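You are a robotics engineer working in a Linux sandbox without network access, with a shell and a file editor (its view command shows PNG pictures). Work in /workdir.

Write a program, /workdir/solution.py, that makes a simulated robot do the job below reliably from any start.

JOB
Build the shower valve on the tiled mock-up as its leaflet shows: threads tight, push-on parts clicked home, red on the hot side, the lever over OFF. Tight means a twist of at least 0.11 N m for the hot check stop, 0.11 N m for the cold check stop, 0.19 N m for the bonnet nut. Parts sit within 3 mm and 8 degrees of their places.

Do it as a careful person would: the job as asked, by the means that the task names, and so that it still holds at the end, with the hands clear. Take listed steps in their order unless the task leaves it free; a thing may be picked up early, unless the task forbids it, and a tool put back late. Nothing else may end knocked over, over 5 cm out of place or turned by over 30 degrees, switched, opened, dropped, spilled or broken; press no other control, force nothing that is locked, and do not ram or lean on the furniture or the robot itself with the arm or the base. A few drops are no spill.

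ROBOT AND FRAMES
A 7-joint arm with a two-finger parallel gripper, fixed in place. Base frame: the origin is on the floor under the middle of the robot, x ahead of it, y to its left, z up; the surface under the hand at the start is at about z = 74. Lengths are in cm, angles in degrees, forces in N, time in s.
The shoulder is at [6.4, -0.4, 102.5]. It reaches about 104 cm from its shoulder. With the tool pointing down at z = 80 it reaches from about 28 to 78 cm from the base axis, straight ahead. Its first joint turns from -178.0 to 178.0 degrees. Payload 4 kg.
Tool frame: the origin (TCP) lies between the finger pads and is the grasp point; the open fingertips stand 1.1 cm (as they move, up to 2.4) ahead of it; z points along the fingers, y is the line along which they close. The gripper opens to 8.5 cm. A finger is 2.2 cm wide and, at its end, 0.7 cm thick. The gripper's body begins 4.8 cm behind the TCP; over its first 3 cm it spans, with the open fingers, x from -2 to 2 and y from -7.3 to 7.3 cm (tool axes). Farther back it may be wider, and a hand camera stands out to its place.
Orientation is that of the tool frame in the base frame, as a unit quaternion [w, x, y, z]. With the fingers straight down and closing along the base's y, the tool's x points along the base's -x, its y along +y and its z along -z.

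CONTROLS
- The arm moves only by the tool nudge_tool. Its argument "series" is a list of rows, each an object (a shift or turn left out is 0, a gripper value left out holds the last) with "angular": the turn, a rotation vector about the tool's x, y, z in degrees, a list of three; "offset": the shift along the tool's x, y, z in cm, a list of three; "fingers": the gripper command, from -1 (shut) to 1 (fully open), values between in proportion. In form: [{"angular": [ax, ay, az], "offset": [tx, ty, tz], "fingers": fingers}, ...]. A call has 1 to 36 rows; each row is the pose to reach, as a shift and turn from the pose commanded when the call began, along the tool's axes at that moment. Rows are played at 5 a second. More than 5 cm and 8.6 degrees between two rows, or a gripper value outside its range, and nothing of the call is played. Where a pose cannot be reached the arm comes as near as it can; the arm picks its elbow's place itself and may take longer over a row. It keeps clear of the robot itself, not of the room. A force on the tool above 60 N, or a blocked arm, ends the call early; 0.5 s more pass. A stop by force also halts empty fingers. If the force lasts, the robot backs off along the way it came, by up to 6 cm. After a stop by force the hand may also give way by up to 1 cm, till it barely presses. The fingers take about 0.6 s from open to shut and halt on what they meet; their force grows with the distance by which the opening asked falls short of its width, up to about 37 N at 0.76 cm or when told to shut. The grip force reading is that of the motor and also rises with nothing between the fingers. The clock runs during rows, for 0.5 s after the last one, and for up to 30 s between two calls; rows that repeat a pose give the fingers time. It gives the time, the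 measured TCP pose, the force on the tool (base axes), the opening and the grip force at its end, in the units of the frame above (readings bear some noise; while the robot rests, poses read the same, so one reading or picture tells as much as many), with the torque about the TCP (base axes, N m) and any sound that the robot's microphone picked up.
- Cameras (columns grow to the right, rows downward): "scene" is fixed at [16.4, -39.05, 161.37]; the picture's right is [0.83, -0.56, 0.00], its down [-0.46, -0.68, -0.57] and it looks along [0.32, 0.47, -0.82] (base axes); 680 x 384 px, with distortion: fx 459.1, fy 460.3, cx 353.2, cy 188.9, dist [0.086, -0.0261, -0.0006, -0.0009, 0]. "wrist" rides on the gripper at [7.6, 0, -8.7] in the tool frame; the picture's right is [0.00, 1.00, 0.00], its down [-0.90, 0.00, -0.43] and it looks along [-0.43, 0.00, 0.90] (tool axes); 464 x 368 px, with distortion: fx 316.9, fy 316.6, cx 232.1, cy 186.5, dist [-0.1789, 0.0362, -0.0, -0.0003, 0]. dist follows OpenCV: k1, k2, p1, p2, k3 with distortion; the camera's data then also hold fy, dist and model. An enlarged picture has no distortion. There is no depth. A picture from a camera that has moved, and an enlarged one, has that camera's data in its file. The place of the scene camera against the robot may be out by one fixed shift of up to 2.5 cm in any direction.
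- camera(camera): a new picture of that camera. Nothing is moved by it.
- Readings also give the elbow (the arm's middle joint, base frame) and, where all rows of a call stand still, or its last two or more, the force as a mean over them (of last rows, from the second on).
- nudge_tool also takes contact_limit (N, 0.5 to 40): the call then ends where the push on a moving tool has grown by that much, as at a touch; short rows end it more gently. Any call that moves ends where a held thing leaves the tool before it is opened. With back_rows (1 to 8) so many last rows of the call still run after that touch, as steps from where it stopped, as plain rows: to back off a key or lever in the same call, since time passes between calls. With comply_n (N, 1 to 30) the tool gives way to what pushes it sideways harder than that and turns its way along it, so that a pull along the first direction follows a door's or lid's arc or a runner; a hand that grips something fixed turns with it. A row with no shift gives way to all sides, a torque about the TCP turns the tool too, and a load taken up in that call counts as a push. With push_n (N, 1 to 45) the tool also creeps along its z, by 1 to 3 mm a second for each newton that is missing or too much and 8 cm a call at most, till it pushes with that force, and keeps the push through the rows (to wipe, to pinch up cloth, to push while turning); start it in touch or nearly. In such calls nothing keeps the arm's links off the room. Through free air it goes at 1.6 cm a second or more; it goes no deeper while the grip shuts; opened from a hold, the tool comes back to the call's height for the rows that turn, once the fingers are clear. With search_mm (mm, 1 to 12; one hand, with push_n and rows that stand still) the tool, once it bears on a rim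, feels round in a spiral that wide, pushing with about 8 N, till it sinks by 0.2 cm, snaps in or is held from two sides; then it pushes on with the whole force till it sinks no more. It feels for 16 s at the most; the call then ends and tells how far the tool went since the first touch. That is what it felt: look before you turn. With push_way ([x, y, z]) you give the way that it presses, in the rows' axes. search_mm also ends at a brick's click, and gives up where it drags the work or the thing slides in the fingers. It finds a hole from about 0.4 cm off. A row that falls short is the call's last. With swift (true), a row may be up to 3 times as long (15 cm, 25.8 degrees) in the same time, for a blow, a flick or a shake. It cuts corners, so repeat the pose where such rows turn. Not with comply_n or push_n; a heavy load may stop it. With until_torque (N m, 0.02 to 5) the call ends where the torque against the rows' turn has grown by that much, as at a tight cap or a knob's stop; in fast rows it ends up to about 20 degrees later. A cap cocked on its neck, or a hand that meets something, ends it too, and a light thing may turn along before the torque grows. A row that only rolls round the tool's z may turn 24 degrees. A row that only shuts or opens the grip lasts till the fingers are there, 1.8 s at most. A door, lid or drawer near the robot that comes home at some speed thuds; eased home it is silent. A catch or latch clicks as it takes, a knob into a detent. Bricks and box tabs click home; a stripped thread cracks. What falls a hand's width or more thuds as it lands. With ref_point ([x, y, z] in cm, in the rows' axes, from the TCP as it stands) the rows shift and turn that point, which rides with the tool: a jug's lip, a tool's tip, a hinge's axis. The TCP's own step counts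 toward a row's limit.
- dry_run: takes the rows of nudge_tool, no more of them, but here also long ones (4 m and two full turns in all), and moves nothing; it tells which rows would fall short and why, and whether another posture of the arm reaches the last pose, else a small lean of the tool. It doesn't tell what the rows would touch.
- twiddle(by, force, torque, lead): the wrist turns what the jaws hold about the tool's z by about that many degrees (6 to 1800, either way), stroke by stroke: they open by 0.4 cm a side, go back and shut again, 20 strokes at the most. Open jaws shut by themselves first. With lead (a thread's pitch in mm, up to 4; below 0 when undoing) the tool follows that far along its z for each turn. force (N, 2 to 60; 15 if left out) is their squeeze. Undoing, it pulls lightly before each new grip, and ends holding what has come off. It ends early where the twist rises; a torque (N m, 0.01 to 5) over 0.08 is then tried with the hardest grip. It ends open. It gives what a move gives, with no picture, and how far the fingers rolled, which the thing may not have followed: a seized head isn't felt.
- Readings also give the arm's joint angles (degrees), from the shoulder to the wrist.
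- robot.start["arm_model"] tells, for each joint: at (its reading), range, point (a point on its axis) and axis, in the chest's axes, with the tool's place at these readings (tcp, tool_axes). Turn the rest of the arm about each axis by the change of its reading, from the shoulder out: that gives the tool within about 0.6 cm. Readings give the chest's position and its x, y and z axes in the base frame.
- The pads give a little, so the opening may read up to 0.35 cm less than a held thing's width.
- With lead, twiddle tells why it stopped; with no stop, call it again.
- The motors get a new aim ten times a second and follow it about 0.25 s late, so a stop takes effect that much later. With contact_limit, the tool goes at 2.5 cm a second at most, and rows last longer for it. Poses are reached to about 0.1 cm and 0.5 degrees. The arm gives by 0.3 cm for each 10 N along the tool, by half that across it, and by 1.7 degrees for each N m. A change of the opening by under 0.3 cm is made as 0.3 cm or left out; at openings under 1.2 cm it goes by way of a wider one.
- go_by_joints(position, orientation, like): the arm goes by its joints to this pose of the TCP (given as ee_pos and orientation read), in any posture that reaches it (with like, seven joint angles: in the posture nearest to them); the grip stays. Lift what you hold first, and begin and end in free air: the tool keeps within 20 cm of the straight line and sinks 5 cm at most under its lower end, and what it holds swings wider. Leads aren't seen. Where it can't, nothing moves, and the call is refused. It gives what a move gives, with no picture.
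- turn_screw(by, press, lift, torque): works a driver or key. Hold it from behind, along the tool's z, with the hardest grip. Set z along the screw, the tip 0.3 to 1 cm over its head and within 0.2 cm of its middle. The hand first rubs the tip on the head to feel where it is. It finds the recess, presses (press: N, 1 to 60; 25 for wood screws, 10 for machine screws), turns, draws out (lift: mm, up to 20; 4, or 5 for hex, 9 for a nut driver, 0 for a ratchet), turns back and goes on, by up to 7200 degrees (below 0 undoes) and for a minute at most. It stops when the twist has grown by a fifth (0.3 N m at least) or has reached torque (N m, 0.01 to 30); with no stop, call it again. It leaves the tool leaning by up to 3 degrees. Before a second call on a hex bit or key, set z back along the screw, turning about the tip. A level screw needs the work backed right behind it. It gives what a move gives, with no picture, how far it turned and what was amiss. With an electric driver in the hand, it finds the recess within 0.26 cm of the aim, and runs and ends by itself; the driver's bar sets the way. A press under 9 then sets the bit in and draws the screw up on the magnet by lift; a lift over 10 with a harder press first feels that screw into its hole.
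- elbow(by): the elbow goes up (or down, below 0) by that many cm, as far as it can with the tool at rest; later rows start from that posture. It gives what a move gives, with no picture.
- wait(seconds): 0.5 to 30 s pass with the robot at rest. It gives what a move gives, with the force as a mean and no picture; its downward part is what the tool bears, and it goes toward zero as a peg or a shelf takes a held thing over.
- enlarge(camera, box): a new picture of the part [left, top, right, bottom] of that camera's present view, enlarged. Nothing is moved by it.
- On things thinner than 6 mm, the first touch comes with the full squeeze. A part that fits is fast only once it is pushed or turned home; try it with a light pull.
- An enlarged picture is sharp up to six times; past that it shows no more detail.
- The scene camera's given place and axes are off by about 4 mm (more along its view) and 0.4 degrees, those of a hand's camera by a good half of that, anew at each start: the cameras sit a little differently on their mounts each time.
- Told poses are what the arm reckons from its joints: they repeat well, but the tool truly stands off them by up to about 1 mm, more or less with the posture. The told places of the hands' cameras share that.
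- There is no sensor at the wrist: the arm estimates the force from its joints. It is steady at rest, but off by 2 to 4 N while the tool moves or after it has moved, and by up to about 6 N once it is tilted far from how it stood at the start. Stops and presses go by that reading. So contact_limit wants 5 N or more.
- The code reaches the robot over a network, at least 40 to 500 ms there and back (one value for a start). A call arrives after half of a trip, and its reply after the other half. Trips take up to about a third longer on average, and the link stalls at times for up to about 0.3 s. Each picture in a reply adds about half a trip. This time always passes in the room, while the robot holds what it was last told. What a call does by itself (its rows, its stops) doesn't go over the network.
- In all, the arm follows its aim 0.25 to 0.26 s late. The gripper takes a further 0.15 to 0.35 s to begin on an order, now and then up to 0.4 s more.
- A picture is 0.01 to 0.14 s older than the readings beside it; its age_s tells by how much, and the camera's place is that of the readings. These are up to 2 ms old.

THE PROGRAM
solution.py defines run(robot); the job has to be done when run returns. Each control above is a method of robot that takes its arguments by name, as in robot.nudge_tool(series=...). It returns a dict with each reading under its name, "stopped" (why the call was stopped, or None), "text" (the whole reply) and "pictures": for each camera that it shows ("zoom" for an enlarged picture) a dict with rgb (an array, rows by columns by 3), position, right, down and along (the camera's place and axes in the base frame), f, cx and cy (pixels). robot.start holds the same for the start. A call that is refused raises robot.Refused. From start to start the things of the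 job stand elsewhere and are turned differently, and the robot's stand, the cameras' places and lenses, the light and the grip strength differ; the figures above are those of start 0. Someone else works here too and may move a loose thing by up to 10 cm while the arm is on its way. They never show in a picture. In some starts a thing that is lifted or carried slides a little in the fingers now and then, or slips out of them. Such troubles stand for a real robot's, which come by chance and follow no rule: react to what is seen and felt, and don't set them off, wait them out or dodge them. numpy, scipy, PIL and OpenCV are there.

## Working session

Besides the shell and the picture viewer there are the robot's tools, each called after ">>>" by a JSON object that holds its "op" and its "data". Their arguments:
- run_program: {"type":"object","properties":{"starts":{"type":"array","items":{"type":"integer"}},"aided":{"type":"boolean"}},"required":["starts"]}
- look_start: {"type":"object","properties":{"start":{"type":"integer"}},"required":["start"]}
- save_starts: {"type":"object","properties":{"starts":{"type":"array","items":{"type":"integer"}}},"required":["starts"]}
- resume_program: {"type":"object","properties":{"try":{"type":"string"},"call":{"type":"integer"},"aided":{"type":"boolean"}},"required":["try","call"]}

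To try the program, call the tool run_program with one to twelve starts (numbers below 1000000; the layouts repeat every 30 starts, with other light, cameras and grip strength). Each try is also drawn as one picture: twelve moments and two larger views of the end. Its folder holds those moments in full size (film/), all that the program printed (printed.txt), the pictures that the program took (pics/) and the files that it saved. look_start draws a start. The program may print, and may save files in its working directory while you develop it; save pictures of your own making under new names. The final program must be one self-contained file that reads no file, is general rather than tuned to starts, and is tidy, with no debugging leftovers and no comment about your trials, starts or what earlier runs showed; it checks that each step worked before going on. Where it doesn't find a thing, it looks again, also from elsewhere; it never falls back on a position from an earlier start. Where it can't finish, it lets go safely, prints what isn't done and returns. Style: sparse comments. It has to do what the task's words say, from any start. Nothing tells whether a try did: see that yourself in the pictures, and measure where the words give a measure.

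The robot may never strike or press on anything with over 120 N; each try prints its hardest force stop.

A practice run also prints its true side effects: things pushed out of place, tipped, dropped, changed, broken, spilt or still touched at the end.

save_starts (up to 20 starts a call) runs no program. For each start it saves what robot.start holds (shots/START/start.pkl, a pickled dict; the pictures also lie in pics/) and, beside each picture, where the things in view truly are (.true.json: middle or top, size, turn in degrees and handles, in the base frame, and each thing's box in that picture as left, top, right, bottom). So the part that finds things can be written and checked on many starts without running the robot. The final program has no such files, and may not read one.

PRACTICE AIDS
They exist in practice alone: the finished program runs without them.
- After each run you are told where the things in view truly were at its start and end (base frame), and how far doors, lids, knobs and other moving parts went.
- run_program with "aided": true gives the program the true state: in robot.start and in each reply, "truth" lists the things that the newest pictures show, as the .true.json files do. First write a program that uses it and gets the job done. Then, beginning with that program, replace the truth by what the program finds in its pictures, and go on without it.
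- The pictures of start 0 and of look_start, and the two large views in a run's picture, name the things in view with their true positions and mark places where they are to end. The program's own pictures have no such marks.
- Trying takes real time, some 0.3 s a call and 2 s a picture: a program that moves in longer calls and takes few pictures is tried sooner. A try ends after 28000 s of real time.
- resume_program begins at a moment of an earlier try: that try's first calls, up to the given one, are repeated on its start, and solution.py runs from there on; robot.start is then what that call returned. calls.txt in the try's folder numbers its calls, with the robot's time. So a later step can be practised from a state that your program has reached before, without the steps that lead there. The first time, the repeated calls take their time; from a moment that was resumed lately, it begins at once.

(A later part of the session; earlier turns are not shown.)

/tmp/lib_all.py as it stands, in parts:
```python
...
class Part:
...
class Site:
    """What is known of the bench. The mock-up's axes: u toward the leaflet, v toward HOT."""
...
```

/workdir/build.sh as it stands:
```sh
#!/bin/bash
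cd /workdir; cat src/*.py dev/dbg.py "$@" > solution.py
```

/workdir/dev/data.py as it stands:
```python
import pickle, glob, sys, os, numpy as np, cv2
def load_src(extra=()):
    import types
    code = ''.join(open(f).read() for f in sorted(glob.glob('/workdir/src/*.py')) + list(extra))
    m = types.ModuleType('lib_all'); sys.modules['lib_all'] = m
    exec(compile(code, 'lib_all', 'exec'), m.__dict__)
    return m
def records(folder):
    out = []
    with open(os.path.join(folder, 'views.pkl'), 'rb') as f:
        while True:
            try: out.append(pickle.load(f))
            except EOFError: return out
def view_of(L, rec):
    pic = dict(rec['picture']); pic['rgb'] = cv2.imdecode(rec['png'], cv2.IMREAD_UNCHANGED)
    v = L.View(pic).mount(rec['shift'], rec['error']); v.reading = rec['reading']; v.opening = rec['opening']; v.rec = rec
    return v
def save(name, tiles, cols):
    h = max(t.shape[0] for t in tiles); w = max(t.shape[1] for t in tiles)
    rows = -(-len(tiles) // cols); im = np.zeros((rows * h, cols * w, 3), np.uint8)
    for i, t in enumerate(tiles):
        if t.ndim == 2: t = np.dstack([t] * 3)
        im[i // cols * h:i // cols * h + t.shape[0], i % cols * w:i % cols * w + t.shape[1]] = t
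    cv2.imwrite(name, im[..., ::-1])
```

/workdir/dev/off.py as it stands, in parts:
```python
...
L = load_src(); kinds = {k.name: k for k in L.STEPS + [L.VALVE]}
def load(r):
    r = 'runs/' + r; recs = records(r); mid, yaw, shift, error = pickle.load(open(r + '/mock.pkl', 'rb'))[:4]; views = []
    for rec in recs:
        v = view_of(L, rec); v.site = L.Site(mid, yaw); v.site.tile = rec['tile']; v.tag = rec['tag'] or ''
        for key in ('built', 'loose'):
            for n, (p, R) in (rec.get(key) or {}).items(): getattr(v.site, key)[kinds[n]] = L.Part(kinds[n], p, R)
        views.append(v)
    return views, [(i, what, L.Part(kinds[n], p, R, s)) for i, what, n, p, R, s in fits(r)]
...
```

```bash
cd /workdir && cat src/cc_find.py src/e_site.py
```

```text
# ---------------------------------------------------------------- finding parts

CHANCE = 0.22  # the score that a wrong fit may get from the grain and from other things


def edge_field(image, sigma):
    """Each pixel's edge as its doubled angle, of length 1 where it stands clear of the grain; also the grain."""
    smooth = blur(image, sigma)
    gx, gy = (cv2.Sobel(smooth, -1, *order) / 8 for order in ((1, 0), (0, 1)))
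    xx, yy, xy = (np.einsum("ijk,ijk->ij", a, b) for a, b in ((gx, gx), (gy, gy), (gx, gy)))
    grain = 2.2 * math.sqrt(np.median(xx + yy)) + 0.3 / sigma
    return np.dstack([xx - yy, 2 * xy]) / (xx + yy + grain ** 2)[..., None], smooth, grain


def doubled(normals):
    x, y = normals[..., 0], normals[..., 1]
    return np.stack([x * x - y * y, 2 * x * y], -1)


def likeness(log, tile, paints):
    red, green, blue = np.moveaxis(log - tile, -1, 0)
    table = np.array(list(PAINTS.values()), np.float32)[paints]
    off = (np.stack([red - green, green - blue, green], -1) - table[..., :3]) / table[..., 3:]
    return 1 / (1 + (off * off).sum(-1) ** 2)


def visible(view, part):
    """What the view shows of the part, and which share of its edges that is."""
    others = [other for other in view.site.built.values()
              if other.kind is not part.kind and np.linalg.norm(other.middle - part.middle) < 10]
    edges, pieces, patches, paints = part.seen_from(view.origin, others)
    e, c = view.shows(edges), view.shows(patches)
    return edges[e], pieces[e], patches[c], paints[c], e.sum() / max(len(e), 1)


def agreement(view, edges, pieces, patches, paints, sigma):
    """How well edges and paint agree with the picture; the points may be stacks of several poses."""
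    uv, normals = view.normals(edges, pieces)
    lengths = np.linalg.norm(pieces, axis=-1)
    lines = ((sample(view.field(sigma)[0], uv) * doubled(normals)).sum(-1) * lengths).sum(-1) / np.maximum(lengths.sum(-1), 3)
    if len(paints) < 4:
        return lines
    paint = likeness(sample(view.log, view.project(patches)), view.site.tile, paints).mean(-1)
    return lines * np.minimum(0.2 + 1.2 * paint, 1)


def rated(views, part):
    scores, lengths = [], []
    for view in views:
        *seen, share = visible(view, part)
        scores.append(agreement(view, *seen, 0.025 / view.pixel(part.middle)) * min(share / 0.75, 1))
        lengths.append(np.linalg.norm(seen[1], axis=1).sum() / max(min(share / 0.75, 1), 0.3) + 1e-6)
    score = float(np.average(scores, weights=lengths))
    return replace(part, score=score, evidence=(score - CHANCE) * sum(lengths))


def edge_offsets(view, part, ways, reach):
    """For each edge point: how the ways move it across its edge, how far off the edge is seen and how clearly."""
    edges, pieces, *_ = visible(view, part)
    pixel, steps = view.pixel(part.middle), np.linspace(-reach, reach, 33)
    _, smooth, grain = view.field(min(reach / 8, 0.04) / pixel)
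    uv, normals = view.normals(edges, pieces)
    across = np.gradient(sample(smooth, uv[:, None] + steps[:, None] / pixel * normals[:, None]), steps / pixel, axis=1)
    slope = np.linalg.norm(across, axis=-1)
    crest = (slope >= np.roll(slope, 1, 1)) & (slope >= np.roll(slope, -1, 1)) & (abs(steps) < reach)
    merit = crest * slope / (slope + 2 * grain) * np.exp(-(steps / reach) ** 2 * 1.5)
    offsets, height = peak(slope * (abs(np.arange(33) - merit.argmax(1)[:, None]) <= 1), steps)
    moves = [way[:3] + np.cross(np.radians(way[3:]), edges - part.middle) for way in ways]
    effect = np.column_stack([((view.project(edges + 0.01 * move) - uv) * normals).sum(1) for move in moves]) * pixel * 100
    return effect, offsets, height ** 2 / (height ** 2 + 4 * grain ** 2)


def pull_to_edges(views, part, ways):
    """Moves the part in these ways till its edges lie on those seen."""
    total, prior = np.zeros(len(ways)), 0.01
    for reach in np.geomspace(0.4, max(0.08, 1.5 * min(view.pixel(part.middle) for view in views)), 5):
        effect, offsets, trust = map(np.concatenate, zip(*(edge_offsets(view, part, ways, reach) for view in views)))
        step = np.zeros(len(ways))
        for _ in range(5):
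            weights = trust / (1 + ((effect @ step - offsets) / (reach / 3)) ** 2)
            step = np.linalg.solve(effect.T * weights @ effect + prior * np.eye(len(ways)),
                                   effect.T @ (weights * offsets) - prior * total)
        total += step
        part = part.shifted(*np.split(step @ ways, 2))
    return rated(views, part)


def match(views, part, shifts, spins=(), starts=2):
    """The best fit of the part within these shifts and turns, each to either side."""
    ways = np.array([[*shift, 0, 0, 0] for shift in shifts] + [[0, 0, 0, *spin] for spin in spins])
    spread = np.linalg.norm(ways / np.repeat([0.12, min(20 / part.kind.span, 5)], 3), axis=1)
    count = int(np.clip(np.prod(np.maximum(spread, 1)), 20, 3000))
    moves, spins = np.split((qmc.Halton(len(ways), seed=0).random(count) * 2 - 1) @ ways, 2, axis=1)
    turns = Rotation.from_rotvec(spins, degrees=True).as_matrix().transpose(0, 2, 1)

    def tried(points):
        return (points - part.middle) @ turns + (part.middle + moves)[:, None]

    merits, hulls, seeds = np.zeros(count), tried(part.hull[::5]), [part]
    for view in views:
        edges, pieces, patches, paints, _ = visible(view, part)
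        merits += agreement(view, tried(edges), pieces @ turns, tried(patches), paints, 0.09 / view.pixel(part.middle))
    for _ in range(starts):
        best = merits.argmax()
        seeds.append(part.shifted(moves[best], spins[best]))
        merits[np.linalg.norm(hulls - hulls[best], axis=-1).mean(1) < 0.4] = -1
    return likeliest(pull_to_edges(views, seed, ways) for seed in seeds)


def likeliest(fits):
    return max(fits, key=lambda fit: fit.evidence if fit.evidence > 0 else fit.score - 1)


def distinct(fits):
    """The fits that differ from all better ones, the best first."""
    kept = []
    for fit in sorted(fits, key=lambda fit: -fit.score):
        if all(np.linalg.norm(fit.middle - other.middle) > 0.5 or fit.axis @ other.axis < 0.97 for other in kept):
            kept.append(fit)
    return kept


def match_resting(views, part, reach, starts=2):
    turns = part.kind.keyed or part.slanted
    return match(views, part, np.eye(3)[:2] * reach, [UP * min(20 * reach, 25)] * int(turns), starts)


def match_free(views, part, reach, lean):
    """A fit that does not count on the part resting on a level top; the first view gives its bearing."""
    sight = views[0].axes.T * np.array([[0.6], [0.6], [reach]])
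    sight[2] = unit(part.middle - views[0].origin) * reach
    return match(views, part, sight, part.R.T[:2 + part.kind.keyed] * lean, starts=4)


def sightings(view, kind, rest, level, allowed, count=2):
    """The likeliest places in the whole picture for a part that rests in this way, each fitted."""
    cell = 0.2
    edges, pieces, patches, paints = kind.resting(rest, np.zeros(3), 0, level).seen_from(1000 * UP)
    z = np.median(edges[:, 2])
    corners = view.on_plane(np.array([[0, 0], [1, 0], [0, 1], [1, 1]]) * view.size, z)[:, :2]
    middle = view.on_plane(view.middle, z)[:2]
    low, high = np.maximum(corners.min(0), middle - 36), np.minimum(corners.max(0), middle + 36)
    x, y = np.meshgrid(np.arange(low[0], high[0], cell), np.arange(low[1], high[1], cell))
    grid = np.dstack([x, y, np.full(x.shape, z)])
    free, border = allowed(grid) & view.inside(view.project(grid)), int(kind.span / cell) + 1
    if not free.any():
        return []
    crop = tuple(slice(max(i.min() - border, 0), i.max() + border) for i in free.nonzero())
    grid, free = grid[crop], free[crop]
    shown = view.shows(grid)
    plan = sample(blur(view.rgb, 0.3 * cell / view.pixel(at_height(middle, z))), view.project(grid))
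    lines = blur(edge_field(plan, 0.7)[0], 0.8) * shown[..., None]
    layers = [*np.moveaxis(lines, -1, 0)] + [likeness(np.log(plan + 12), view.site.tile, k) * shown for k in np.unique(paints)]
    layers = [np.pad(layer, border).astype(np.float32) for layer in layers]

    def gather(points, indices, weights):
        total = np.zeros(free.shape, np.float32)
        for (column, row), k, weight in zip((points[:, :2] / cell).round().astype(int) + border, indices, weights):
            total += np.float32(weight) * layers[k][row:row + free.shape[0], column:column + free.shape[1]]
        return total / max(len(points), 1)

    yaws = np.arange(0, 360, 12 if kind.span > 8 else 20) if kind.keyed or rest[0] % 180 else [0]
    scores = []
    for yaw in yaws:
        R, some = turn(UP, yaw), np.linspace(0, len(edges) - 1, min(len(edges), 90)).astype(int)
        weights = -doubled(unit(pieces[some]) @ R.T)
        score = sum(gather(edges[some] @ R.T, [k] * len(some), weights[:, k]) for k in (0, 1))
        paint = gather(patches @ R.T, 2 + np.searchsorted(np.unique(paints), paints), np.ones(len(paints)))
        scores.append((score + 0.15) * (0.1 + paint if len(paints) else 1))
    best, turned = np.max(scores, axis=0) * free, np.argmax(scores, axis=0)
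    found = []
    for _ in range(count):
        index = np.unravel_index(best.argmax(), best.shape)
        if best[index] > 0.1:
            found.append(match_resting([view], kind.resting(rest, grid[index], yaws[turned[index]], level), 0.5, 1))
        best[np.linalg.norm(grid - grid[index], axis=-1) < 2] = 0
    return found


def leaning_plates(view):
    """Fits of the trim plate at any slant, from the red and blue spots that could be its dots."""
    pixel, rays, fits = view.pixel(view.on_plane(view.middle, TILE)), [], []
    for colour, other in ((0, 1), (2, 0)):
        tint = view.log[..., colour] - view.log[..., other]
        like = blur(tint, 0.6 / pixel) - blur(tint, 1.2 / pixel)
        spots = np.argwhere((like == ndimage.maximum_filter(like, 9)) & (like > 0.05))
        spots = spots[np.argsort(-like[tuple(spots.T)])[:7], ::-1]
        rays.append([unit(view.on_plane(uv, TILE) - view.origin) for uv in spots])
    outline = PLATE.resting(UPRIGHT, np.zeros(3), 0, 0).seen_from(1000 * UP)
    (red_dot, blue_dot), none = (body.p for body in PLATE.bodies[1:]), np.zeros(0)
    for red, blue in itertools.product(*rays):
        poses = []
        for ratio, roll in itertools.product(np.geomspace(0.75, 1.33, 35), range(-48, 49, 4)):
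            y = blue * ratio - red
            x = unit(np.cross(y, UP))
            R = np.column_stack([x, unit(y), np.cross(x, unit(y))]) @ turn([0, 1, 0], roll)
            p = view.origin + red * np.linalg.norm(blue_dot - red_dot) / max(np.linalg.norm(y), 0.01) - R @ red_dot
            if R[2, 2] > 0.6 and BENCH - 1 < p[2] - PLATE.radius * math.hypot(*R[:2, 2]) < TILE + 6:
                poses.append((p, R.T))
        if poses:
            places, turns = map(np.array, zip(*poses))
            merits = agreement(view, outline[0] @ turns + places[:, None], outline[1] @ turns, none, none, 0.18 / pixel)
            fits.append((merits.max(), Part(PLATE, places[merits.argmax()], turns[merits.argmax()].T)))
    return [match_free([view], part, 1, 5) for _, part in sorted(fits, key=lambda fit: -fit[0])[:2]]


def find_leaflet(views, middle, yaw):
    """The middle of the leaflet's lower edge and the way it leans back; None if it is not seen."""
    slope = unit([LEAFLET_RUN, 0, LEAFLET_RISE])
    foot = [((0.2, v, 0.3), (-0.6, v, 0)) for v in np.linspace(-20, 20, 30)]
    sides = [(s * slope + (0, side * (LEAFLET_HALF - 0.4), 0), s * slope + (0, side * (LEAFLET_HALF + 0.6), 0))
             for s in np.linspace(1, 10, 10) for side in (1, -1)]
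    pairs = np.array(foot + sides)
    u, v = np.meshgrid(np.arange(TILE_HALF, 28, 0.3), np.arange(-10, 14, 0.5))
    places = at_height(middle, BENCH) + np.outer(u, heading(yaw)) + np.outer(v, heading(yaw + 90))
    best = (0.0, None)
    for turned in yaw + np.arange(-8, 8.1, 1.5):
        points = places[:, None, None] + pairs @ turn(UP, turned).T
        steps = []
        for view in views:
            uv = view.project(points)
            blue = sample(view.log[..., 2], uv)
            steps.append(np.clip(blue[..., 0] - blue[..., 1], 0, 0.3) * view.inside(uv).all(-1))
        scores = np.max(steps, axis=0).mean(1)
        if scores.max() > max(best[0], 0.15):
            best = scores.max(), (places[scores.argmax()], turned)
    print("DBG leaflet", round(float(best[0]), 2), best[1] and (best[1][0] + heading(best[1][1]) * 9.65).round(1), best[1] and round(best[1][1] - 90, 1))
    return best[1]


# ---------------------------------------------------------------- the bench and plans on it

# Beyond the work place: u, v, half the extent along each, and the height that is kept clear of.
KEEP_OUT = [(0, 73, 25, 30, 10), (35, 78, 17, 30, 28), (0, -88, 60, 30, 21), (70, 0, 30, 110, 40)]


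class Site:
    """What is known of the bench. The mock-up's axes: u toward the leaflet, v toward HOT."""

    def __init__(self, middle, yaw):
        self.middle, self.yaw = middle, yaw
        self.tile, self.leaflet = np.zeros(3), None
        self.loose, self.built = {}, {VALVE: self.seat(VALVE, VALVE.home)}

    def at(self, u, v, z=BENCH):
        return at_height(self.middle + u * heading(self.yaw) + v * heading(self.yaw + 90), z)

    def place(self, points):
        return np.moveaxis((points - self.middle) @ turn(UP, self.yaw)[:, :2], -1, 0)

    def seat(self, kind, foot):
        return Part(kind, self.at(0, kind.side, TILE + foot), turn(UP, self.yaw + 180))

    def twist(self, part):
        """How far a keyed part is turned from the way it should point."""
        return abs(wrap(bearing(part.R[:, 0]) - self.yaw - 180)) * part.kind.keyed

    def seats(self, part):
        kind, off = part.kind, part.p - self.seat(part.kind, 0).p
        return (np.linalg.norm(off[:2]) < 0.35 and kind.home - 0.4 < off[2] < kind.entry + 0.35
                and part.axis[2] > 0.99 and self.twist(part) < 4)

    @property
    def top(self):
        return max(part.hull[:, 2].max() for part in self.built.values())

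    @property
    def mockup(self):
        return np.array([block(self.middle, self.yaw, TILE_HALF, TILE_HALF, 0, TILE)])

    def blocks(self, but=None):
        foot, yaw = self.leaflet or (self.at(TILE_HALF + 2, 0), self.yaw)
        half = LEAFLET_HALF + (1.5 if self.leaflet else 8)
        rows = [block(foot + heading(yaw) * LEAFLET_RUN * (1 + share) / 2, yaw, LEAFLET_RUN * (1 - share) / 2 + 0.3, half, 0,
                      BENCH + LEAFLET_RISE * (share + 1 / 20)) for share in np.arange(20) / 20]
        rows += [*self.mockup, block(self.middle, self.yaw, 1, TILE_HALF + 2.2, 0, TILE - 1.5)]
        rows += [block(self.at(u, v), self.yaw, half_u, half_v, 0, BENCH + height) for u, v, half_u, half_v, height in KEEP_OUT]
        parts = [part for part in (*self.loose.values(), *self.built.values()) if part.kind is not but]
        return np.array(rows + [row for part in parts for row in part.blocks()])

    def levels(self):
        """The heights of the tops that a part could rest on."""
        parts = [*self.built.values()] + [part for part in self.loose.values() if part.kind is PLATE]
        return sorted({BENCH, TILE} | {round(row[7] - 0.1, 1) for part in parts for row in part.blocks()})

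    def open_at(self, level, but):
        """A test for the places where a part could rest at this level."""
        blocks = self.blocks(but)
        higher, under = blocks[blocks[:, 7] > level + 0.15], blocks[abs(blocks[:, 7] - level - 0.05) <= 0.1]

        def test(points):
            coarse = points[::3, ::3]
            free = (plan_gaps(coarse, higher) > 0).all(-1) & ((level == BENCH) | (plan_gaps(coarse, under) < 0).any(-1))
            return free.repeat(3, 0).repeat(3, 1)[:points.shape[0], :points.shape[1]]

        return test

    def free_spots(self, reach, kind, near):
        """Places on the bench with room for the part and the hand, the best first."""
        spots = np.array([self.at(u, v) for u in range(-26, 9, 3) for v in range(-38, 33, 3)])
        gaps = np.minimum(plan_gaps(spots, self.blocks(kind)).min(1) - kind.span / 2, 7)
        costs = [abs(reach.radius(spot) - 56) / 8 + np.linalg.norm(spot - near) / 25 for spot in spots] - gaps
        return spots[np.argsort(costs)[:4]]


def strain(reach, p, R, balls, blocks, margin=1.2):
    """How awkward a pose of the hand is; infinite where it is out of reach or hits something."""
    room = reach.room(p, R)
    if room < 0:
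        return math.inf
    balls = moved(balls, p, R)
    gaps = clearances(balls, blocks)
    if gaps.min() < 0.08 or (balls[:, 2] - balls[:, 3]).min() < BENCH + 0.1:
        return math.inf
    roll = wrap(hand_angles(R)[0] - reach.azimuth(p))
    return 0.004 * max(25 - room, 0) ** 2 + 2 * (np.maximum(1 - gaps / margin, 0) ** 2).sum() + 0.002 * abs(roll)


def lean_cost(tilt):
    """Leaning costs more with the camera on the low side."""
    return abs(tilt) / 30 + (tilt / (80 if tilt > 0 else 50)) ** 2


def vantage(reach, site, target, distance, along=None):
    """A pose of the open hand from which the camera sees the target: from above, or slanting along a way."""
    blocks, balls, poses = site.blocks(), hand_balls(8.5), []
    for yaw, tilt, extra in itertools.product(range(0, 360, 20), (-24, -10, 0, 12, 25, 38, 50, 62, 74), (0, 6)):
        p, R = camera_pose(target, distance + extra, site.yaw + yaw, tilt)
        sight = R @ LENS_AXES[:, 2]
        line = np.pad(target - np.outer(np.linspace(3, distance, 20), sight), ((0, 0), (0, 1)))
        hidden = target[2] < TILE and clearances(line, site.mockup).min() < 1.5
        slant = math.degrees(math.acos(min(-sight[2], 1)))
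        wish = abs(slant - 15) / 25 if along is None else 5 * abs(abs(sight @ along) - 0.65)
        poses.append((wish + 3 * hidden + extra / 10, p, R))
    best = (math.inf,)
    for cost, p, R in sorted(poses, key=lambda pose: pose[0]):
        if cost < best[0]:
            best = min(best, (cost + strain(reach, p, R, balls, blocks, 3), p, R), key=lambda pose: pose[0])
    if len(best) == 1:
        raise Trouble("there is no place to look from")
    return best[1:]


@dataclass
class Grasp:
    p: np.ndarray
    R: np.ndarray
    held: Part       # in the hand's axes
    width: float
    opening: float
    away: np.ndarray  # the way out


def holds(line, width, opening, limits):
    """Where in the hand the middle of a line to be gripped lies best, also off to either side, and how good that is.

    The fingertips stay beyond each limit, a plane given by its normal and its level from that middle.
    """
    tip = fingertip(width)
    across, depth = (a.ravel() for a in np.meshgrid(np.linspace(-1.2, 1.2, 25), np.arange(-0.9, 1.6, 0.05)))
    places = np.column_stack([across, 0 * across, tip - depth])
    points = places[:, None] + np.linspace(-0.5, 0.5, 21)[:, None] * line
    length = ((abs(points[..., 0]) < 1.05) & (points[..., 2] < tip - 0.05)).mean(1) * np.linalg.norm(line)
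    tips = np.vstack([hand_balls(w)[:12, :3] for w in (width, opening)])
    free = length > 0.25
    for normal, level in limits:
        free &= (tips @ normal).min() - places @ normal >= level
    merit = np.minimum(length, 1.7) - 0.2 * abs(across) + 0.05 * depth
    choices = [(free, 0), (free & (across > 0.55), 2), (free & (across < -0.55), 2)]
    return [(places[some][merit[some].argmax()], merit[some].max() - loss) for some, loss in choices if some.any()]


def grasps(part, limit):
    """Ways to take the part that keep the fingertips beyond a plane in its axes, with their costs, the cheapest first."""
    kind, slanted, rows = part.kind, part.slanted, []
    grips = [(*grip, False) for grip in kind.grips]
    if abs(part.axis[2]) < 0.2 and kind.height < 6 and not kind.keyed and limit[0][2] < 0.5:
        grips.append((0, kind.height, kind.height, 0, True))
    banks = (0, 8, -8, 15, -15, 22, -22, 28, -28) if slanted or kind.keyed else (0,)
    tilts = (0, 8, -8, 16, -16, 24, -24, 32, -32, 40, -40, 48, -48, 55, 62)
    for (rank, (low, high, width, wall, ends)), tilt, bank, spare in itertools.product(enumerate(grips), tilts, banks, (1.5, 0.7)):
        if ends and bank:
            continue
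        middle, known = part.p + part.axis * (low + high) / 2, {}
        for yaw in bearing(part.axis) + 90 * ends + np.array([0, 180]) if slanted else range(0, 360, 10):
            R, level = hand_axes(yaw, tilt, bank), hand_axes(yaw, tilt)
            axes = level.T @ part.squared_to(level).R
            key = yaw if slanted else 0
            if key not in known:
                line = axes[:, 0] * kind.radius if ends else axes[:, 2] * (high - low)
                limits = [(R[2], part.hull[:, 2].min() + 0.2 - middle[2]), (axes @ limit[0], limit[1] - limit[0][2] * (low + high) / 2)]
                limits += [(-wall * axes[:, 2], (low - high) / 2)]
                known[key] = holds(line, width, width + spare, limits)
            for place, merit in known[key]:
                held = Part(kind, place - axes[:, 2] * (low + high) / 2, axes)
                cost = lean_cost(tilt) + abs(bank) / (8 if slanted else 3) + rank + (spare < 1) + 2 - merit
                rows.append((cost, Grasp(middle - R @ place, R, held, width, width + spare, R @ level[2])))
    return sorted(rows, key=lambda row: row[0])


def awkward_grasp(reach, site, part):
    """Any pinch that gets a cornered part out; the jaws may turn it as they close."""
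    kind, blocks, best = part.kind, site.blocks(part.kind), (math.inf,)
    skin = part.skin
    level, middle = skin[:, 2].min(), skin.mean(0)
    heights = {level + 0.25, max(level + 0.25, middle[2] - 0.5)}
    for yaw, tilt, bank in itertools.product(range(0, 360, 15), (0, 4, -4, 9, -9, 16, -16, 26, -26, 40), (0, 14, -14, 28, -28)):
        R = hand_axes(site.yaw + yaw, tilt, bank)
        for across, height in itertools.product(np.linspace(-1, 1, 11) * (kind.span / 2 + 0.3), heights):
            tip = at_height(middle + across * heading(site.yaw + yaw), height + 1.1 * abs(R[2, 0]) + 2 * abs(R[2, 1]))
            x, y, z = ((skin - tip) @ R).T
            near, firm = y[(abs(x) < 1.3) & (z < 0.2)], y[(abs(x) < 1) & (z < -0.15)]
            if len(firm) < 6 or np.ptp(near) > 7.7:
                continue
            width, opening = np.ptp(firm) + 0.01, np.ptp(near) + 0.8
            cost = 20 * np.ptp(y[abs(x) < 2.5]) / width + 3 * abs(across) / kind.span + lean_cost(tilt) + abs(bank) / 10
            p = tip + R @ (0, (near.max() + near.min()) / 2, -fingertip(width))
            if cost < best[0] and reach.room(p + 4 * UP, R) > 0:
                cost += strain(reach, p, R, np.vstack([hand_balls(opening), hand_balls(width)]), blocks)
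                grasp = Grasp(p, R, part.into(p, R), width, opening, R @ hand_axes(0, tilt)[2])
                best = min(best, (cost, grasp), key=lambda row: row[0])
    if len(best) == 1:
        raise Trouble("the hand cannot take it where it lies")
    return best[1]


def hand_for(held, goal):
    R = goal.R @ held.R.T
    return goal.p - R @ held.p, R


def setting(reach, site, held, width, rest, spots, slack=0.0):
    """The best goal for the held part, on its seat or, with a rest, on one of the spots: its cost and the goal."""
    kind = held.kind
    blocks, balls, best = site.blocks(kind), hand_balls(width + 0.8), (math.inf, None)
    goals = [kind.resting(rest, spot, 0, BENCH) for spot in spots] if rest else [site.seat(kind, kind.entry)]
    for goal, spin in itertools.product(goals, [0] if kind.keyed and not rest else range(0, 360, 15)):
        goal = goal.shifted(0, UP * spin)
        p, R = hand_for(held, goal)
        if abs(R[2, 1]) < 0.1 + slack and R[2, 2] < 0.05 + slack and reach.room(p + UP * 7, R) > 0:
            radial = abs(goal.axis @ heading(reach.azimuth(goal.p)))
            cost = strain(reach, p + UP * slack, R, balls, blocks) + lean_cost(hand_angles(R)[1]) + 3 * radial
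            best = min(best, (cost, goal), key=lambda row: row[0])
    return best


def plan_move(reach, site, part):
    """How to take the part, and how to set it down on the bench first where it cannot go straight to its seat."""
    kind, spots = part.kind, site.free_spots(reach, part.kind, part.middle)
    blocks = np.vstack([site.blocks(kind), *part.blocks(1)])
    ways = [None, UPRIGHT] if part.axis[2] > 0.7 else [None, UPRIGHT, kind.lying] if part.axis[2] > -0.7 else [kind.lying]
    best = (math.inf,)
    for rank, rest in enumerate(ways):
        resting, known = rest and kind.resting(rest, np.zeros(3), 0, 0), {}
        if best[0] < 7 * rank:
            break
        for cost, grasp in grasps(part, (resting.R[2], 0.2 - resting.p[2]) if rest else (UP, kind.floor)):
            cost += 7 * rank
            if cost < best[0] and reach.room(grasp.p + 4 * grasp.away, grasp.R) > 0:
                cost += strain(reach, grasp.p, grasp.R, np.vstack([hand_balls(grasp.opening), hand_balls(grasp.width)]), blocks)
                if cost < best[0]:
                    key = tuple(np.r_[grasp.held.R.ravel(), grasp.held.p].round(1))
                    if key not in known:
                        known[key] = setting(reach, site, grasp.held, grasp.width, rest, spots)[0]
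                    best = min(best, (cost + known[key], grasp, rest), key=lambda row: row[0])
    return best[1:] or (awkward_grasp(reach, site, part), AS_HELD)
```

```bash
cd /workdir && cat dev/dbg.py dev/drop.py dev/h1.py dev/h2.py dev/off.py dev/g7.py dev/sv.py dev/ed.py; free -m; nproc
```

```text
import pickle, time
LOG = {"views": [], "calls": []}
def trace(*a):
    with open('trace.txt', 'a') as f: print(*a, file=f)
def log_call(arm, name, arguments):
    r = arm.reply
    ex = [l[:260] for l in r['text'].split('\n') if not l.startswith(('time_s','ee_pos','orientation','contact_force','torque','gripper_w','grip_force','joint','elbow','chest','mean force'))]
    a = {k: v for k, v in arguments.items() if k not in ('series', 'position', 'orientation', 'like', 'push_way')}
    trace(' ', r['time_s'], name[:5], len(arguments.get('series', [])), a or '', r['ee_pos'], np.round(hand_angles(arm.measured()[1]), 1).tolist(), 'F', r['contact_force'], 'w', r['gripper_width'], 'j', np.round(r['joint angles']).astype(int).tolist(), ex or '')
TAG = [None]
LAST = {}
def log_view(arm, view, picture):
    held = arm.load and (arm.load.kind.name, arm.load.p, arm.load.R)
    rec = dict(picture={k: v for k, v in picture.items() if k != 'rgb'}, png=cv2.imencode('.png', picture['rgb'])[1], reading=view.reading, opening=view.opening, shift=arm.shift, error=arm.error, tag=TAG[0], truth=LAST.get('truth'), t=arm.reply['time_s'], held=held, tile=view.site and view.site.tile, built=view.site and {k.name: (b.p, b.R) for k, b in view.site.built.items()}, loose=view.site and {k.name: (b.p, b.R) for k, b in view.site.loose.items()})
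    with open('views.pkl', 'ab') as f: pickle.dump(rec, f)
    LOG['views'].append(0)
    trace('  view', len(LOG['views']) - 1, TAG[0])
def true_of(kind):
    for t in LAST.get('all', {}).values():
        if t['name'].endswith(kind.name): return t
def log_part(what, kind, part, found=()):
    t = true_of(kind); s = ''
    if part:
        with open('fits.pkl', 'ab') as f: pickle.dump((len(LOG['views']) - 1, what, kind.name, part.p, part.R, part.score), f)
        s = f"{part.score:.2f}/{part.evidence:.1f} at {part.middle.round(2)} tip {math.degrees(math.acos(np.clip(part.axis[2], -1, 1))):.0f} yaw {bearing(part.R[:, 0] if kind.keyed else part.axis):.0f}"
        s += ' others ' + str(sorted({(round(f.evidence), round(f.score, 2), round(float(f.axis[2])), round(bearing(f.axis) / 30) * 30 * (abs(f.axis[2]) < .5).item()) for f in found}, reverse=True)[1:5]).replace(' ', '') if found else ''
    trace('*', what, kind.name, s, '| true', t and (t['centre'], t['yaw'], t['tilt']))
def log_held(held, view, *fits):
    for f in fits:
        with open('fits.pkl', 'ab') as g: pickle.dump((len(LOG['views']) - 1, 'held', f.kind.name, f.p, f.R, f.score), g)
    t = true_of(held.kind)
    trace('* held', held.kind.name, *[f"{f.score:.2f}/{f.evidence:.1f} d {(f.middle - held.middle).round(2)} w {rotvec(f.R @ held.R.T).round(1)}" for f in fits], 'at', fits[0].out_of(*view.tool).middle.round(2), '| true', t and (t['centre'], t['yaw'], t['tilt']))
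class Spy:
    def __init__(s, robot): s._r = robot; s.start = robot.start; s.Refused = robot.Refused; s._note(robot.start)
    def _note(s, r):
        LAST['truth'] = r.get('truth')
        for t in r.get('truth') or []: LAST.setdefault('all', {})[t['name']] = t
    def __getattr__(s, n):
        f = getattr(s._r, n)
        def g(**k):
            r = f(**k)
            if r.get('pictures'): s._note(r)
            return r
        return g
_print = print
def print(*a, **k):
    if 'file' not in k:
        trace('#', *a)
        if str(a[0]).startswith('DBG'): return
    _print(*a, **k)

# practice only: opens the fingers once in the first carry of each part
DROP = {"done": set(), "rng": None}
_play = Arm.play
def play(self, poses, **options):
    k = self.load and self.load.kind
    if k and not options and len(poses) > 8 and k not in DROP["done"] and k in DROP_KINDS:
        DROP["done"].add(k)
        rng = DROP["rng"] = DROP["rng"] or np.random.default_rng(int(abs(self.robot.start["ee_pos"][0] * 1000 + self.robot.start["ee_pos"][1] * 7919)) + SEED)
        n = min(len(poses), 36); at = int(rng.integers(3, max(4, n - 2))); f = min((self.held_width + 1.2) / 4.25 - 1, 1)
        rows = [{"offset": (self.R.T @ (p - self.p)).tolist(), "angular": rotvec(self.R.T @ R).tolist(), **({"fingers": f} if i >= at - 2 else {})} for i, (p, R) in enumerate(poses[:min(at + 2, n)])]
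        self.load = None
        self.call("nudge_tool", series=rows); self.p, self.R = self.measured()
        print("DBG forced drop", k.name, at, "of", len(poses), self.p.round(1))
        raise Dropped("forced drop")
    return _play(self, poses, **options)
Arm.play = play
_install = Job.install
def install(self, kind):
    try: _install(self, kind)
    except GiveUp as e:
        print("FAILED", e)
        if kind not in (HOT_STOP, COLD_STOP, RING, SLEEVE, PLATE): raise
Job.install = install
DROP_KINDS, SEED = STEPS, 0
# labelled fits -> features
from off import *
import glob
def labelled(runs, whats=('inspect', 'sight')):
    for r in runs:
        views, F = load(r); truth = {}; at = 0
        for i, what, part in F:
            while at <= i:
                for t in views[at].rec['truth'] or []: truth[t['name']] = t
                at += 1
            if what not in whats: continue
            t = [t for n, t in truth.items() if n.endswith(part.kind.name)]
            c = part.middle + (3.25 * part.R[:, 0] if part.kind is L.LEVER else 0)
            d = np.linalg.norm(c - t[0]['centre']) if t else 99
            if what == 'sight':
                cands = [j for j in range(max(0, i - 14), i + 1) if views[j].tag.startswith('zoom')]
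                j = min(cands, key=lambda j: abs(L.rated([views[j]], part).score - part.score))
                vs = [views[j]]
            else: vs = views[i - 1:i + 1]
            yield r, i, what, part, vs, d
def feats(vs, part):
    out = []
    for v in vs:
        e, p, pa, pt, share = L.visible(v, part)
        if len(e) < 5: out.append((0, 0, 0, 0, 1)); continue
        uv, n = v.normals(e, p); w = np.linalg.norm(p, axis=1); dn = L.doubled(n)
        a = (L.sample(v.field(0.025 / v.pixel(part.middle))[0], uv) * dn).sum(1)
        paint = min(0.2 + 1.2 * L.likeness(L.sample(v.log, v.project(pa)), v.site.tile, pt).mean(), 1) if len(pt) >= 4 else 1
        k = paint * min(share / .75, 1)
        dirs = L.doubled(np.array([L.heading(x)[:2] for x in range(0, 180, 15)]))
        W = np.maximum(dn @ dirs.T, 0) ** 2 * w[:, None]
        per = (W * a[:, None]).sum(0) / (W.sum(0) + 1e-3)
        out.append((k * (a * w).sum() / w.sum(), k * per.mean(), k * per.min(), k * (np.maximum(a, 0) ** 2 * w).sum() / w.sum(), paint))
    return np.array(out)
if __name__ == '__main__':
    rows = []
    for r, i, what, part, vs, d in labelled(sys.argv[2:]):
        rows.append((r, i, what, part.kind.name, d, part.leans, feats(vs, part)))
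    pickle.dump(rows, open(sys.argv[1], 'wb'))
import pickle, numpy as np
rows = pickle.load(open('/tmp/a.pkl', 'rb')) + pickle.load(open('/tmp/b.pkl', 'rb'))
for what in ('inspect', 'sight'):
    for kind in sorted({r[3] for r in rows}):
        T = [r for r in rows if r[2] == what and r[3] == kind and r[4] < .7]; F = [r for r in rows if r[2] == what and r[3] == kind and r[4] > 2.5]
        if not F and what == 'sight': continue
        s = f'{what} {kind[-9:]:9} T{len(T):3} F{len(F):3}'
        for name, f in (('now', lambda x: x[:, 0].mean()), ('bal', lambda x: x[:, 1].mean()), ('mindir', lambda x: x[:, 2].mean()), ('minview', lambda x: x[:, 0].min()), ('mix', lambda x: (x[:, 0] + x[:, 2]).mean() / 2)):
            t = sorted(f(r[6]) for r in T); g = sorted(f(r[6]) for r in F)
            s += f' | {name} ' + ' '.join(f'{x:.2f}' for x in t[:2]) + ' / ' + ' '.join(f'{x:.2f}' for x in g[-2:])
        print(s)
import sys; sys.path.insert(0,'/workdir/dev')
from sv import *
np.set_printoptions(precision=2, suppress=True, linewidth=200)
L = load_src(); kinds = {k.name: k for k in L.STEPS + [L.VALVE]}
def load(r):
    r = 'runs/' + r; recs = records(r); mid, yaw, shift, error = pickle.load(open(r + '/mock.pkl', 'rb'))[:4]; views = []
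    for rec in recs:
        v = view_of(L, rec); v.site = L.Site(mid, yaw); v.site.tile = rec['tile']; v.tag = rec['tag'] or ''
        for key in ('built', 'loose'):
            for n, (p, R) in (rec.get(key) or {}).items(): getattr(v.site, key)[kinds[n]] = L.Part(kinds[n], p, R)
        views.append(v)
    return views, [(i, what, L.Part(kinds[n], p, R, s)) for i, what, n, p, R, s in fits(r)]
RUNS = ['015_start0', '015_start1', '015_start11', '015_start2', '016_start0', '016_start1', '016_start2', '017_start0', '017_start1']
def sheet(items, cols=4, sc=.8):
    tiles = []
    for v, part, text in items:
        s = sc * 464 / v.rgb.shape[1]; im = draw(L, v, part, s) if part else cv2.resize(v.rgb.astype(np.uint8), None, fx=s, fy=s); cv2.putText(im, text, (3, 12), 0, 0.4, (255, 255, 0), 1); tiles.append(im)
    save('pics/m.png', tiles, cols)
from off import *
for r, i, p, yaw in (('021_start7', 43, [43.39, 26.3, 80.61], 19.9), ('021_start8', 41, [61.88, -10.75, 80.69], -10), ('021_start9', None, None, None)):
    if i is None: continue
    views, F = load(r); site = views[i].site; s = r.split('start')[1]
    start = pickle.load(open(f'shots/{s}/start.pkl', 'rb'))
    class Rb: pass
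    rb = Rb(); rb.start = start; arm = L.Arm(rb)
    arm.p, arm.R = np.array(p), L.hand_axes(yaw); arm.reply = dict(start, gripper_width=5.85); arm.reply['joint angles'] = arm.reach.joints(arm.p, arm.R).tolist()
    part = [f for f in F if f[0] == i][-1][2]; arm.load = part.into(arm.p - L.UP * 2.5, arm.R); site.loose.pop(L.PLATE)
    goal = site.seat(L.PLATE, 0); gp, gR = L.hand_for(arm.load, goal); gp = gp + L.UP * (site.top + 1 - L.TILE)
    poses = arm.route((arm.p, arm.R), (gp, gR), site.blocks(), .9)
    a = np.linspace(0, 6.28, 100); rim = np.column_stack([8.5 * np.cos(a), 8.5 * np.sin(a), 0 * a])
    print(r, 'stem top', round(site.top, 2), [(round(float(np.linalg.norm((q := arm.load.out_of(*pose)).p[:2] - site.middle[:2])), 1), round(float(q.p[2]), 1)) for pose in poses])
# sv.py cols scale run:view[,view..] ...   (+ for overlay of the logged fit)
import sys; sys.path.insert(0,'/workdir/dev')
from tr import *
def fits(r):
    out = []
    try:
        with open(r + '/fits.pkl', 'rb') as f:
            while True: out.append(pickle.load(f))
    except (EOFError, FileNotFoundError): return out
if __name__ == '__main__':
    L = load_src(); tiles = []; kinds = {k.name: k for k in L.STEPS}
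    for a in sys.argv[3:]:
        r, ids = a.split(':'); r = 'runs/' + r; recs = records(r); F = fits(r)
        for i in ids.split(','):
            over = i.endswith('+'); i = int(i.strip('+')); v = view_of(L, recs[i]); sc = float(sys.argv[2]) * 464 / v.rgb.shape[1]
            im = cv2.resize(v.rgb.astype(np.uint8), None, fx=sc, fy=sc, interpolation=cv2.INTER_AREA if sc < 1 else cv2.INTER_CUBIC)
            if over:
                for f in [f for f in F if f[0] == i][-1:]:
                    part = L.Part(kinds[f[2]], f[3], f[4])
                    if f[1] == 'held': part = part.out_of(*v.tool)
                    draw(L, v, part, sc, im)
            cv2.putText(im, f'{i} {recs[i]["tag"]}', (3, 12), 0, 0.4, (255, 255, 0), 1); tiles.append(im)
    save('pics/m.png', tiles, int(sys.argv[1]))
def sub(path, *pairs):
    s = open(path).read()
    for a, b in zip(pairs[::2], pairs[1::2]):
        assert s.count(a) == 1, (path, a, s.count(a))
        s = s.replace(a, b)
    open(path, 'w').write(s)
               total        used        free      shared  buff/cache   available
Mem:            3984         275        3783          13          99        3709
Swap:              0           0           0
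2
```

```bash
cd /workdir && ./build.sh && cat dev/tr.py && grep -n "no way" -B4 runs/022_start10/trace.txt | cut -c1-220 | head -30; grep -n "no way" -B4 runs/022_start11/trace.txt | cut -c1-220 | head -30
```

```text
from data import *
NAMES = {'hot check stop': 'HOT_STOP', 'cold check stop': 'COLD_STOP', 'mixer cartridge': 'CARTRIDGE', 'bonnet nut': 'NUT', 'scald limit ring': 'RING', 'chrome sleeve': 'SLEEVE', 'shower trim plate': 'PLATE', 'handle spline': 'SPLINE', 'shower lever': 'LEVER', 'index cap': 'CAP'}
def true_part(L, th):
    k = getattr(L, NAMES[th['name']]); c = np.array(th['centre'], float)
    rest = (90, 0) if th['tilt'] > 45 else (0, 0); yaw = th['yaw']
    if k is L.LEVER: yaw -= 90; c = c - 3.25 * L.heading(yaw)
    if k is L.PLATE: yaw -= 90
    return k.resting(rest, c, yaw, 74.0)
def draw(L, v, part, scale=1, im=None, col=(0,255,0)):
    if im is None: im = cv2.resize(v.rgb.astype(np.uint8), None, fx=scale, fy=scale, interpolation=cv2.INTER_CUBIC)
    e, t, pp, pa = part.seen_from(v.origin)
    for x, y in (v.project(e) + .5) * scale - .5: cv2.circle(im, (int(round(x*4)), int(round(y*4))), 4, col, -1, cv2.LINE_AA, 2)
    return im
def load_run(L, r):
    recs = records(r); mid, yaw, shift, error = pickle.load(open(r + '/mock.pkl', 'rb'))[:4]
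    views = []
    for x in recs:
        x['shift'], x['error'] = shift, error
        v = view_of(L, x); v.mockup = np.array([L.block(mid, yaw, 11, 11, 0, L.TILE)]); v.tag = x['tag'] or ''; views.append(v)
    cal = [v for v in views if v.tag == 'calib'][0]
    pts = mid + np.array([[a, b, 0] for a in (-7, 7) for b in (-7, -3, 3, 7)]) @ L.turn(L.UP, yaw).T
    tile = np.median(L.sample(cal.log, cal.project(pts)), 0)
    truth = {}
    for v in views:
        v.tile = tile
        for t in v.rec['truth'] or []:
            if t['name'] in NAMES: truth[t['name']] = true_part(L, t)
    return views, truth, mid, yaw
218-* first mixer cartridge 0.79/31.7 at [46.71 -0.66 75.75] tip 90 yaw -78 others [(31,0.78,0,-90),(-2,0.19,0,90),(-8,0.06,1,0),(-11,0.01,1,0)] | true ([46.7, -0.6, 75.7], -78.0, 90)
219-  486.4 nudge 7  [45.85, -5.34, 83.84] [260.0, -24.1, 0.3] F [2.5, -0.6, -0.9] w 8.49 j [-26, 33, -1, 111, -32, 47, -50] 
220-  view 38 inspect mixer cartridge
221-* inspect mixer cartridge 0.78/61.5 at [46.71 -0.65 75.75] tip 90 yaw -78 others [] | true ([46.7, -0.6, 75.7], -78.0, 90)
222:# mixer cartridge: there is no way there
--
226-* first mixer cartridge 0.79/31.8 at [46.73 -0.68 75.75] tip 90 yaw -77 others [(31,0.78,0,-90),(-1,0.19,0,90),(-10,0.02,1,0),(-10,0.0,1,0)] | true ([46.7, -0.6, 75.7], -78.0, 90)
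227-  498.7 nudge 7  [45.91, -5.4, 83.77] [260.0, -24.3, -0.2] F [1.8, -2.2, 0.8] w 8.49 j [-29, 34, -6, 110, -29, 46, -54] 
228-  view 40 inspect mixer cartridge
229-* inspect mixer cartridge 0.78/61.5 at [46.72 -0.69 75.75] tip 90 yaw -78 others [] | true ([46.7, -0.6, 75.7], -78.0, 90)
230:# mixer cartridge: there is no way there
--
234-* first mixer cartridge 0.80/32.2 at [46.71 -0.71 75.75] tip 90 yaw -78 others [(32,0.79,0,-90),(-2,0.19,0,90),(-8,0.07,1,0),(-11,0.0,1,0)] | true ([46.7, -0.6, 75.7], -78.0, 90)
235-  511.0 nudge 7  [45.82, -5.3, 83.79] [259.9, -23.8, 0.1] F [1.7, 0.2, 1.8] w 8.49 j [-32, 34, -10, 111, -26, 45, -57] 
236-  view 42 inspect mixer cartridge
237-* inspect mixer cartridge 0.77/60.9 at [46.7  -0.65 75.75] tip 90 yaw -78 others [] | true ([46.7, -0.6, 75.7], -78.0, 90)
238:# mixer cartridge: there is no way there
--
242-* first mixer cartridge 0.74/29.2 at [46.71 -0.67 75.75] tip 90 yaw -78 others [(-2,0.19,0,90),(-10,0.02,1,0)] | true ([46.7, -0.6, 75.7], -78.0, 90)
243-  523.4 nudge 7  [45.95, -5.39, 83.91] [260.2, -23.7, -0.1] F [0.9, -0.7, 1.2] w 8.49 j [-35, 34, -14, 110, -22, 44, -60] 
244-  view 44 inspect mixer cartridge
245-* inspect mixer cartridge 0.75/58.3 at [46.71 -0.65 75.75] tip 90 yaw -78 others [] | true ([46.7, -0.6, 75.7], -78.0, 90)
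246:# mixer cartridge: there is no way there
--
250-* first mixer cartridge 0.79/32.1 at [46.71 -0.68 75.75] tip 90 yaw -77 others [(-2,0.17,0,90),(-8,0.07,1,0),(-10,-0.01,1,0)] | true ([46.7, -0.6, 75.7], -78.0, 90)
251-  536.1 nudge 7  [45.82, -5.31, 83.81] [259.9, -24.2, -0.2] F [1.0, -0.2, 0.8] w 8.49 j [-37, 35, -16, 110, -21, 44, -61] 
252-  view 46 inspect mixer cartridge
253-* inspect mixer cartridge 0.78/62.0 at [46.71 -0.7  75.75] tip 90 yaw -78 others [] | true ([46.7, -0.6, 75.7], -78.0, 90)
254:# mixer cartridge: there is no way there
--
1698-  3013.4 nudge 2  [95.92, 29.17, 78.11] [58.8, 40.1, -28.2] F [-0.6, -3.5, -1.8] w 4.99 j [14, 84, -2, 20, -19, 31, 69] 
1699-  3014.6 nudge 1  [95.91, 29.16, 78.08] [58.8, 40.1, -28.2] F [-0.8, -4.0, -1.8] w 0.0 j [14, 84, -2, 20, -19, 31, 69] 
1700-# lever: the jaws closed to 0.0 cm
1701-  3016.1 nudge 4  [95.92, 29.12, 82.12] [58.8, 40.1, -28.2] F [0.6, -3.8, -2.6] w 0.0 j [14, 81, -2, 21, -19, 33, 67] 
1702:# lever: there is no way there
1703-  3017.7 nudge 4  [95.99, 29.17, 86.16] [58.9, 40.0, -28.3] F [-0.8, -3.1, -1.8] w 0.0 j [14, 78, -1, 19, -18, 37, 65] 
1704:# lever: there is no way there
1705-  3020.1 nudge 4  [95.95, 29.15, 90.14] [58.9, 39.9, -28.2] F [-0.7, -3.7, -2.0] w 0.0 j [14, 76, 0, 16, -17, 42, 63] 
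1706:# lever: there is no way there
1707-  3021.7 nudge 4  [95.95, 29.2, 94.07] [59.0, 39.8, -28.1] F [0.4, -3.6, -1.6] w 0.0 j [14, 79, 2, 2, -16, 53, 59] 
1708:# lever: there is no way there
1709-  3023.6 nudge 4  [95.8, 29.1, 96.18] [58.7, 40.1, -28.5] F [0.3, -4.5, -1.6] w 0.0 j [14, 78, 6, 2, -20, 54, 58] ['out of reach, approached as far as the arm can: row 3 (row 3: joint 4 at its end (1 is at the shoul
1710-# backing off: the arm fell short of its aim
1711:# lever: there is no way there
```

```bash
cd /workdir && python3 - <<'EOF'
import re
s=open('dev/off.py').read()
s=s.replace('''    r = 'runs/' + r; recs = records(r); mid, yaw, shift, error = pickle.load(open(r + '/mock.pkl', 'rb'))[:4]; views = []
    for rec in recs:
        v = view_of(L, rec); v.site = L.Site(mid, yaw); v.site.tile = rec['tile']; v.tag = rec['tag'] or ''
        for key in ('built', 'loose'):
            for n, (p, R) in (rec.get(key) or {}).items(): getattr(v.site, key)[kinds[n]] = L.Part(kinds[n], p, R)
        views.append(v)
    return views,''','''    r = 'runs/' + r; recs = records(r); mid, yaw, shift, error = pickle.load(open(r + '/mock.pkl', 'rb'))[:4]
    @functools.lru_cache(24)
    def make(i):
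        rec = recs[i]; v = view_of(L, rec); v.site = L.Site(mid, yaw); v.site.tile = rec['tile']; v.tag = rec['tag'] or ''
        for key in ('built', 'loose'):
            for n, (p, R) in (rec.get(key) or {}).items(): getattr(v.site, key)[kinds[n]] = L.Part(kinds[n], p, R)
        return v
    class Views:
        rec = recs
        def __len__(s): return len(recs)
        def __getitem__(s, i): return [make(j) for j in range(*i.indices(len(recs)))] if isinstance(i, slice) else make(range(len(recs))[i])
    views = Views()
    return views,''').replace("from sv import *","from sv import *\nimport functools")
open('dev/off.py','w').write(s)
s=open('dev/h1.py').read()
s=s.replace("views[at].rec['truth']","views.rec[at]['truth']").replace("views[j].tag.startswith('zoom')","(views.rec[j]['tag'] or '').startswith('zoom')")
open('dev/h1.py','w').write(s)
EOF
cd /workdir && time python3 dev/h1.py /tmp/b.pkl 022_start10 022_start11 022_start12 022_start13 022_start14 022_start15 && python3 dev/h2.py
```

```text
inspect onnet nut T 22 F  1 | now 0.55 0.75 / 0.20 | bal 0.55 0.75 / 0.09 | mindir 0.49 0.66 / -0.11 | minview 0.37 0.66 / -0.02 | mix 0.52 0.70 / 0.04
inspect me sleeve T 20 F  0 | now 0.64 0.64 /  | bal 0.64 0.64 /  | mindir 0.49 0.55 /  | minview 0.48 0.60 /  | mix 0.56 0.60 / 
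inspect heck stop T 22 F  3 | now 0.62 0.68 / 0.29 0.29 | bal 0.59 0.68 / 0.21 0.28 | mindir 0.35 0.59 / 0.05 0.07 | minview 0.56 0.65 / 0.16 0.16 | mix 0.49 0.65 / 0.16 0.18
inspect le spline T 22 F  0 | now 0.37 0.57 /  | bal 0.35 0.54 /  | mindir 0.23 0.34 /  | minview 0.37 0.53 /  | mix 0.30 0.45 / 
inspect heck stop T 20 F  1 | now 0.67 0.70 / 0.42 | bal 0.66 0.69 / 0.42 | mindir 0.50 0.55 / 0.38 | minview 0.62 0.67 / -0.00 | mix 0.61 0.63 / 0.40
inspect index cap T 21 F 16 | now 0.34 0.35 / 0.46 0.48 | bal 0.35 0.36 / 0.56 0.58 | mindir 0.18 0.18 / 0.28 0.37 | minview 0.19 0.30 / 0.45 0.48 | mix 0.26 0.27 / 0.36 0.43
inspect lever     T 27 F 63 | now 0.40 0.41 / 0.52 0.54 | bal 0.39 0.39 / 0.39 0.40 | mindir 0.14 0.20 / 0.16 0.22 | minview 0.31 0.34 / 0.51 0.54 | mix 0.29 0.33 / 0.29 0.31
inspect cartridge T 33 F  0 | now 0.63 0.63 /  | bal 0.61 0.62 /  | mindir 0.48 0.49 /  | minview 0.40 0.43 /  | mix 0.55 0.56 / 
inspect imit ring T 19 F  1 | now 0.74 0.77 / 0.81 | bal 0.73 0.74 / 0.81 | mindir 0.39 0.70 / 0.78 | minview 0.65 0.68 / 0.76 | mix 0.58 0.72 / 0.79
inspect rim plate T 18 F  0 | now 0.46 0.50 /  | bal 0.46 0.50 /  | mindir 0.43 0.43 /  | minview 0.37 0.40 /  | mix 0.45 0.46 / 
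sight onnet nut T  5 F  1 | now 0.81 0.83 / 0.55 | bal 0.82 0.83 / 0.55 | mindir 0.76 0.81 / 0.48 | minview 0.81 0.83 / 0.55 | mix 0.79 0.82 / 0.51
sight heck stop T  7 F 30 | now 0.68 0.78 / 0.35 0.43 | bal 0.66 0.77 / 0.34 0.40 | mindir 0.49 0.70 / 0.18 0.19 | minview 0.68 0.78 / 0.35 0.43 | mix 0.58 0.74 / 0.27 0.31
sight le spline T  6 F 11 | now 0.42 0.45 / 0.24 0.52 | bal 0.36 0.39 / 0.22 0.46 | mindir -0.02 0.12 / 0.11 0.16 | minview 0.42 0.45 / 0.24 0.52 | mix 0.22 0.27 / 0.20 0.32
sight index cap T  6 F 16 | now 0.19 0.38 / 0.40 0.80 | bal 0.19 0.37 / 0.36 0.40 | mindir 0.03 0.17 / 0.12 0.14 | minview 0.19 0.38 / 0.40 0.80 | mix 0.11 0.27 / 0.24 0.27
sight lever     T 10 F 90 | now 0.27 0.29 / 0.52 0.53 | bal 0.24 0.28 / 0.48 0.51 | mindir 0.03 0.06 / 0.36 0.38 | minview 0.27 0.29 / 0.52 0.53 | mix 0.16 0.20 / 0.40 0.42
sight imit ring T  6 F  1 | now 0.78 0.87 / 0.88 | bal 0.68 0.87 / 0.88 | mindir 0.35 0.82 / 0.84 | minview 0.78 0.87 / 0.88 | mix 0.57 0.84 / 0.86
sight rim plate T  5 F  2 | now 0.51 0.60 / 0.27 0.39 | bal 0.51 0.60 / 0.27 0.40 | mindir 0.48 0.51 / 0.24 0.32 | minview 0.51 0.60 / 0.27 0.39 | mix 0.50 0.56 / 0.26 0.36
real	0m31.145s
user	0m29.684s
sys	0m1.054s
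```

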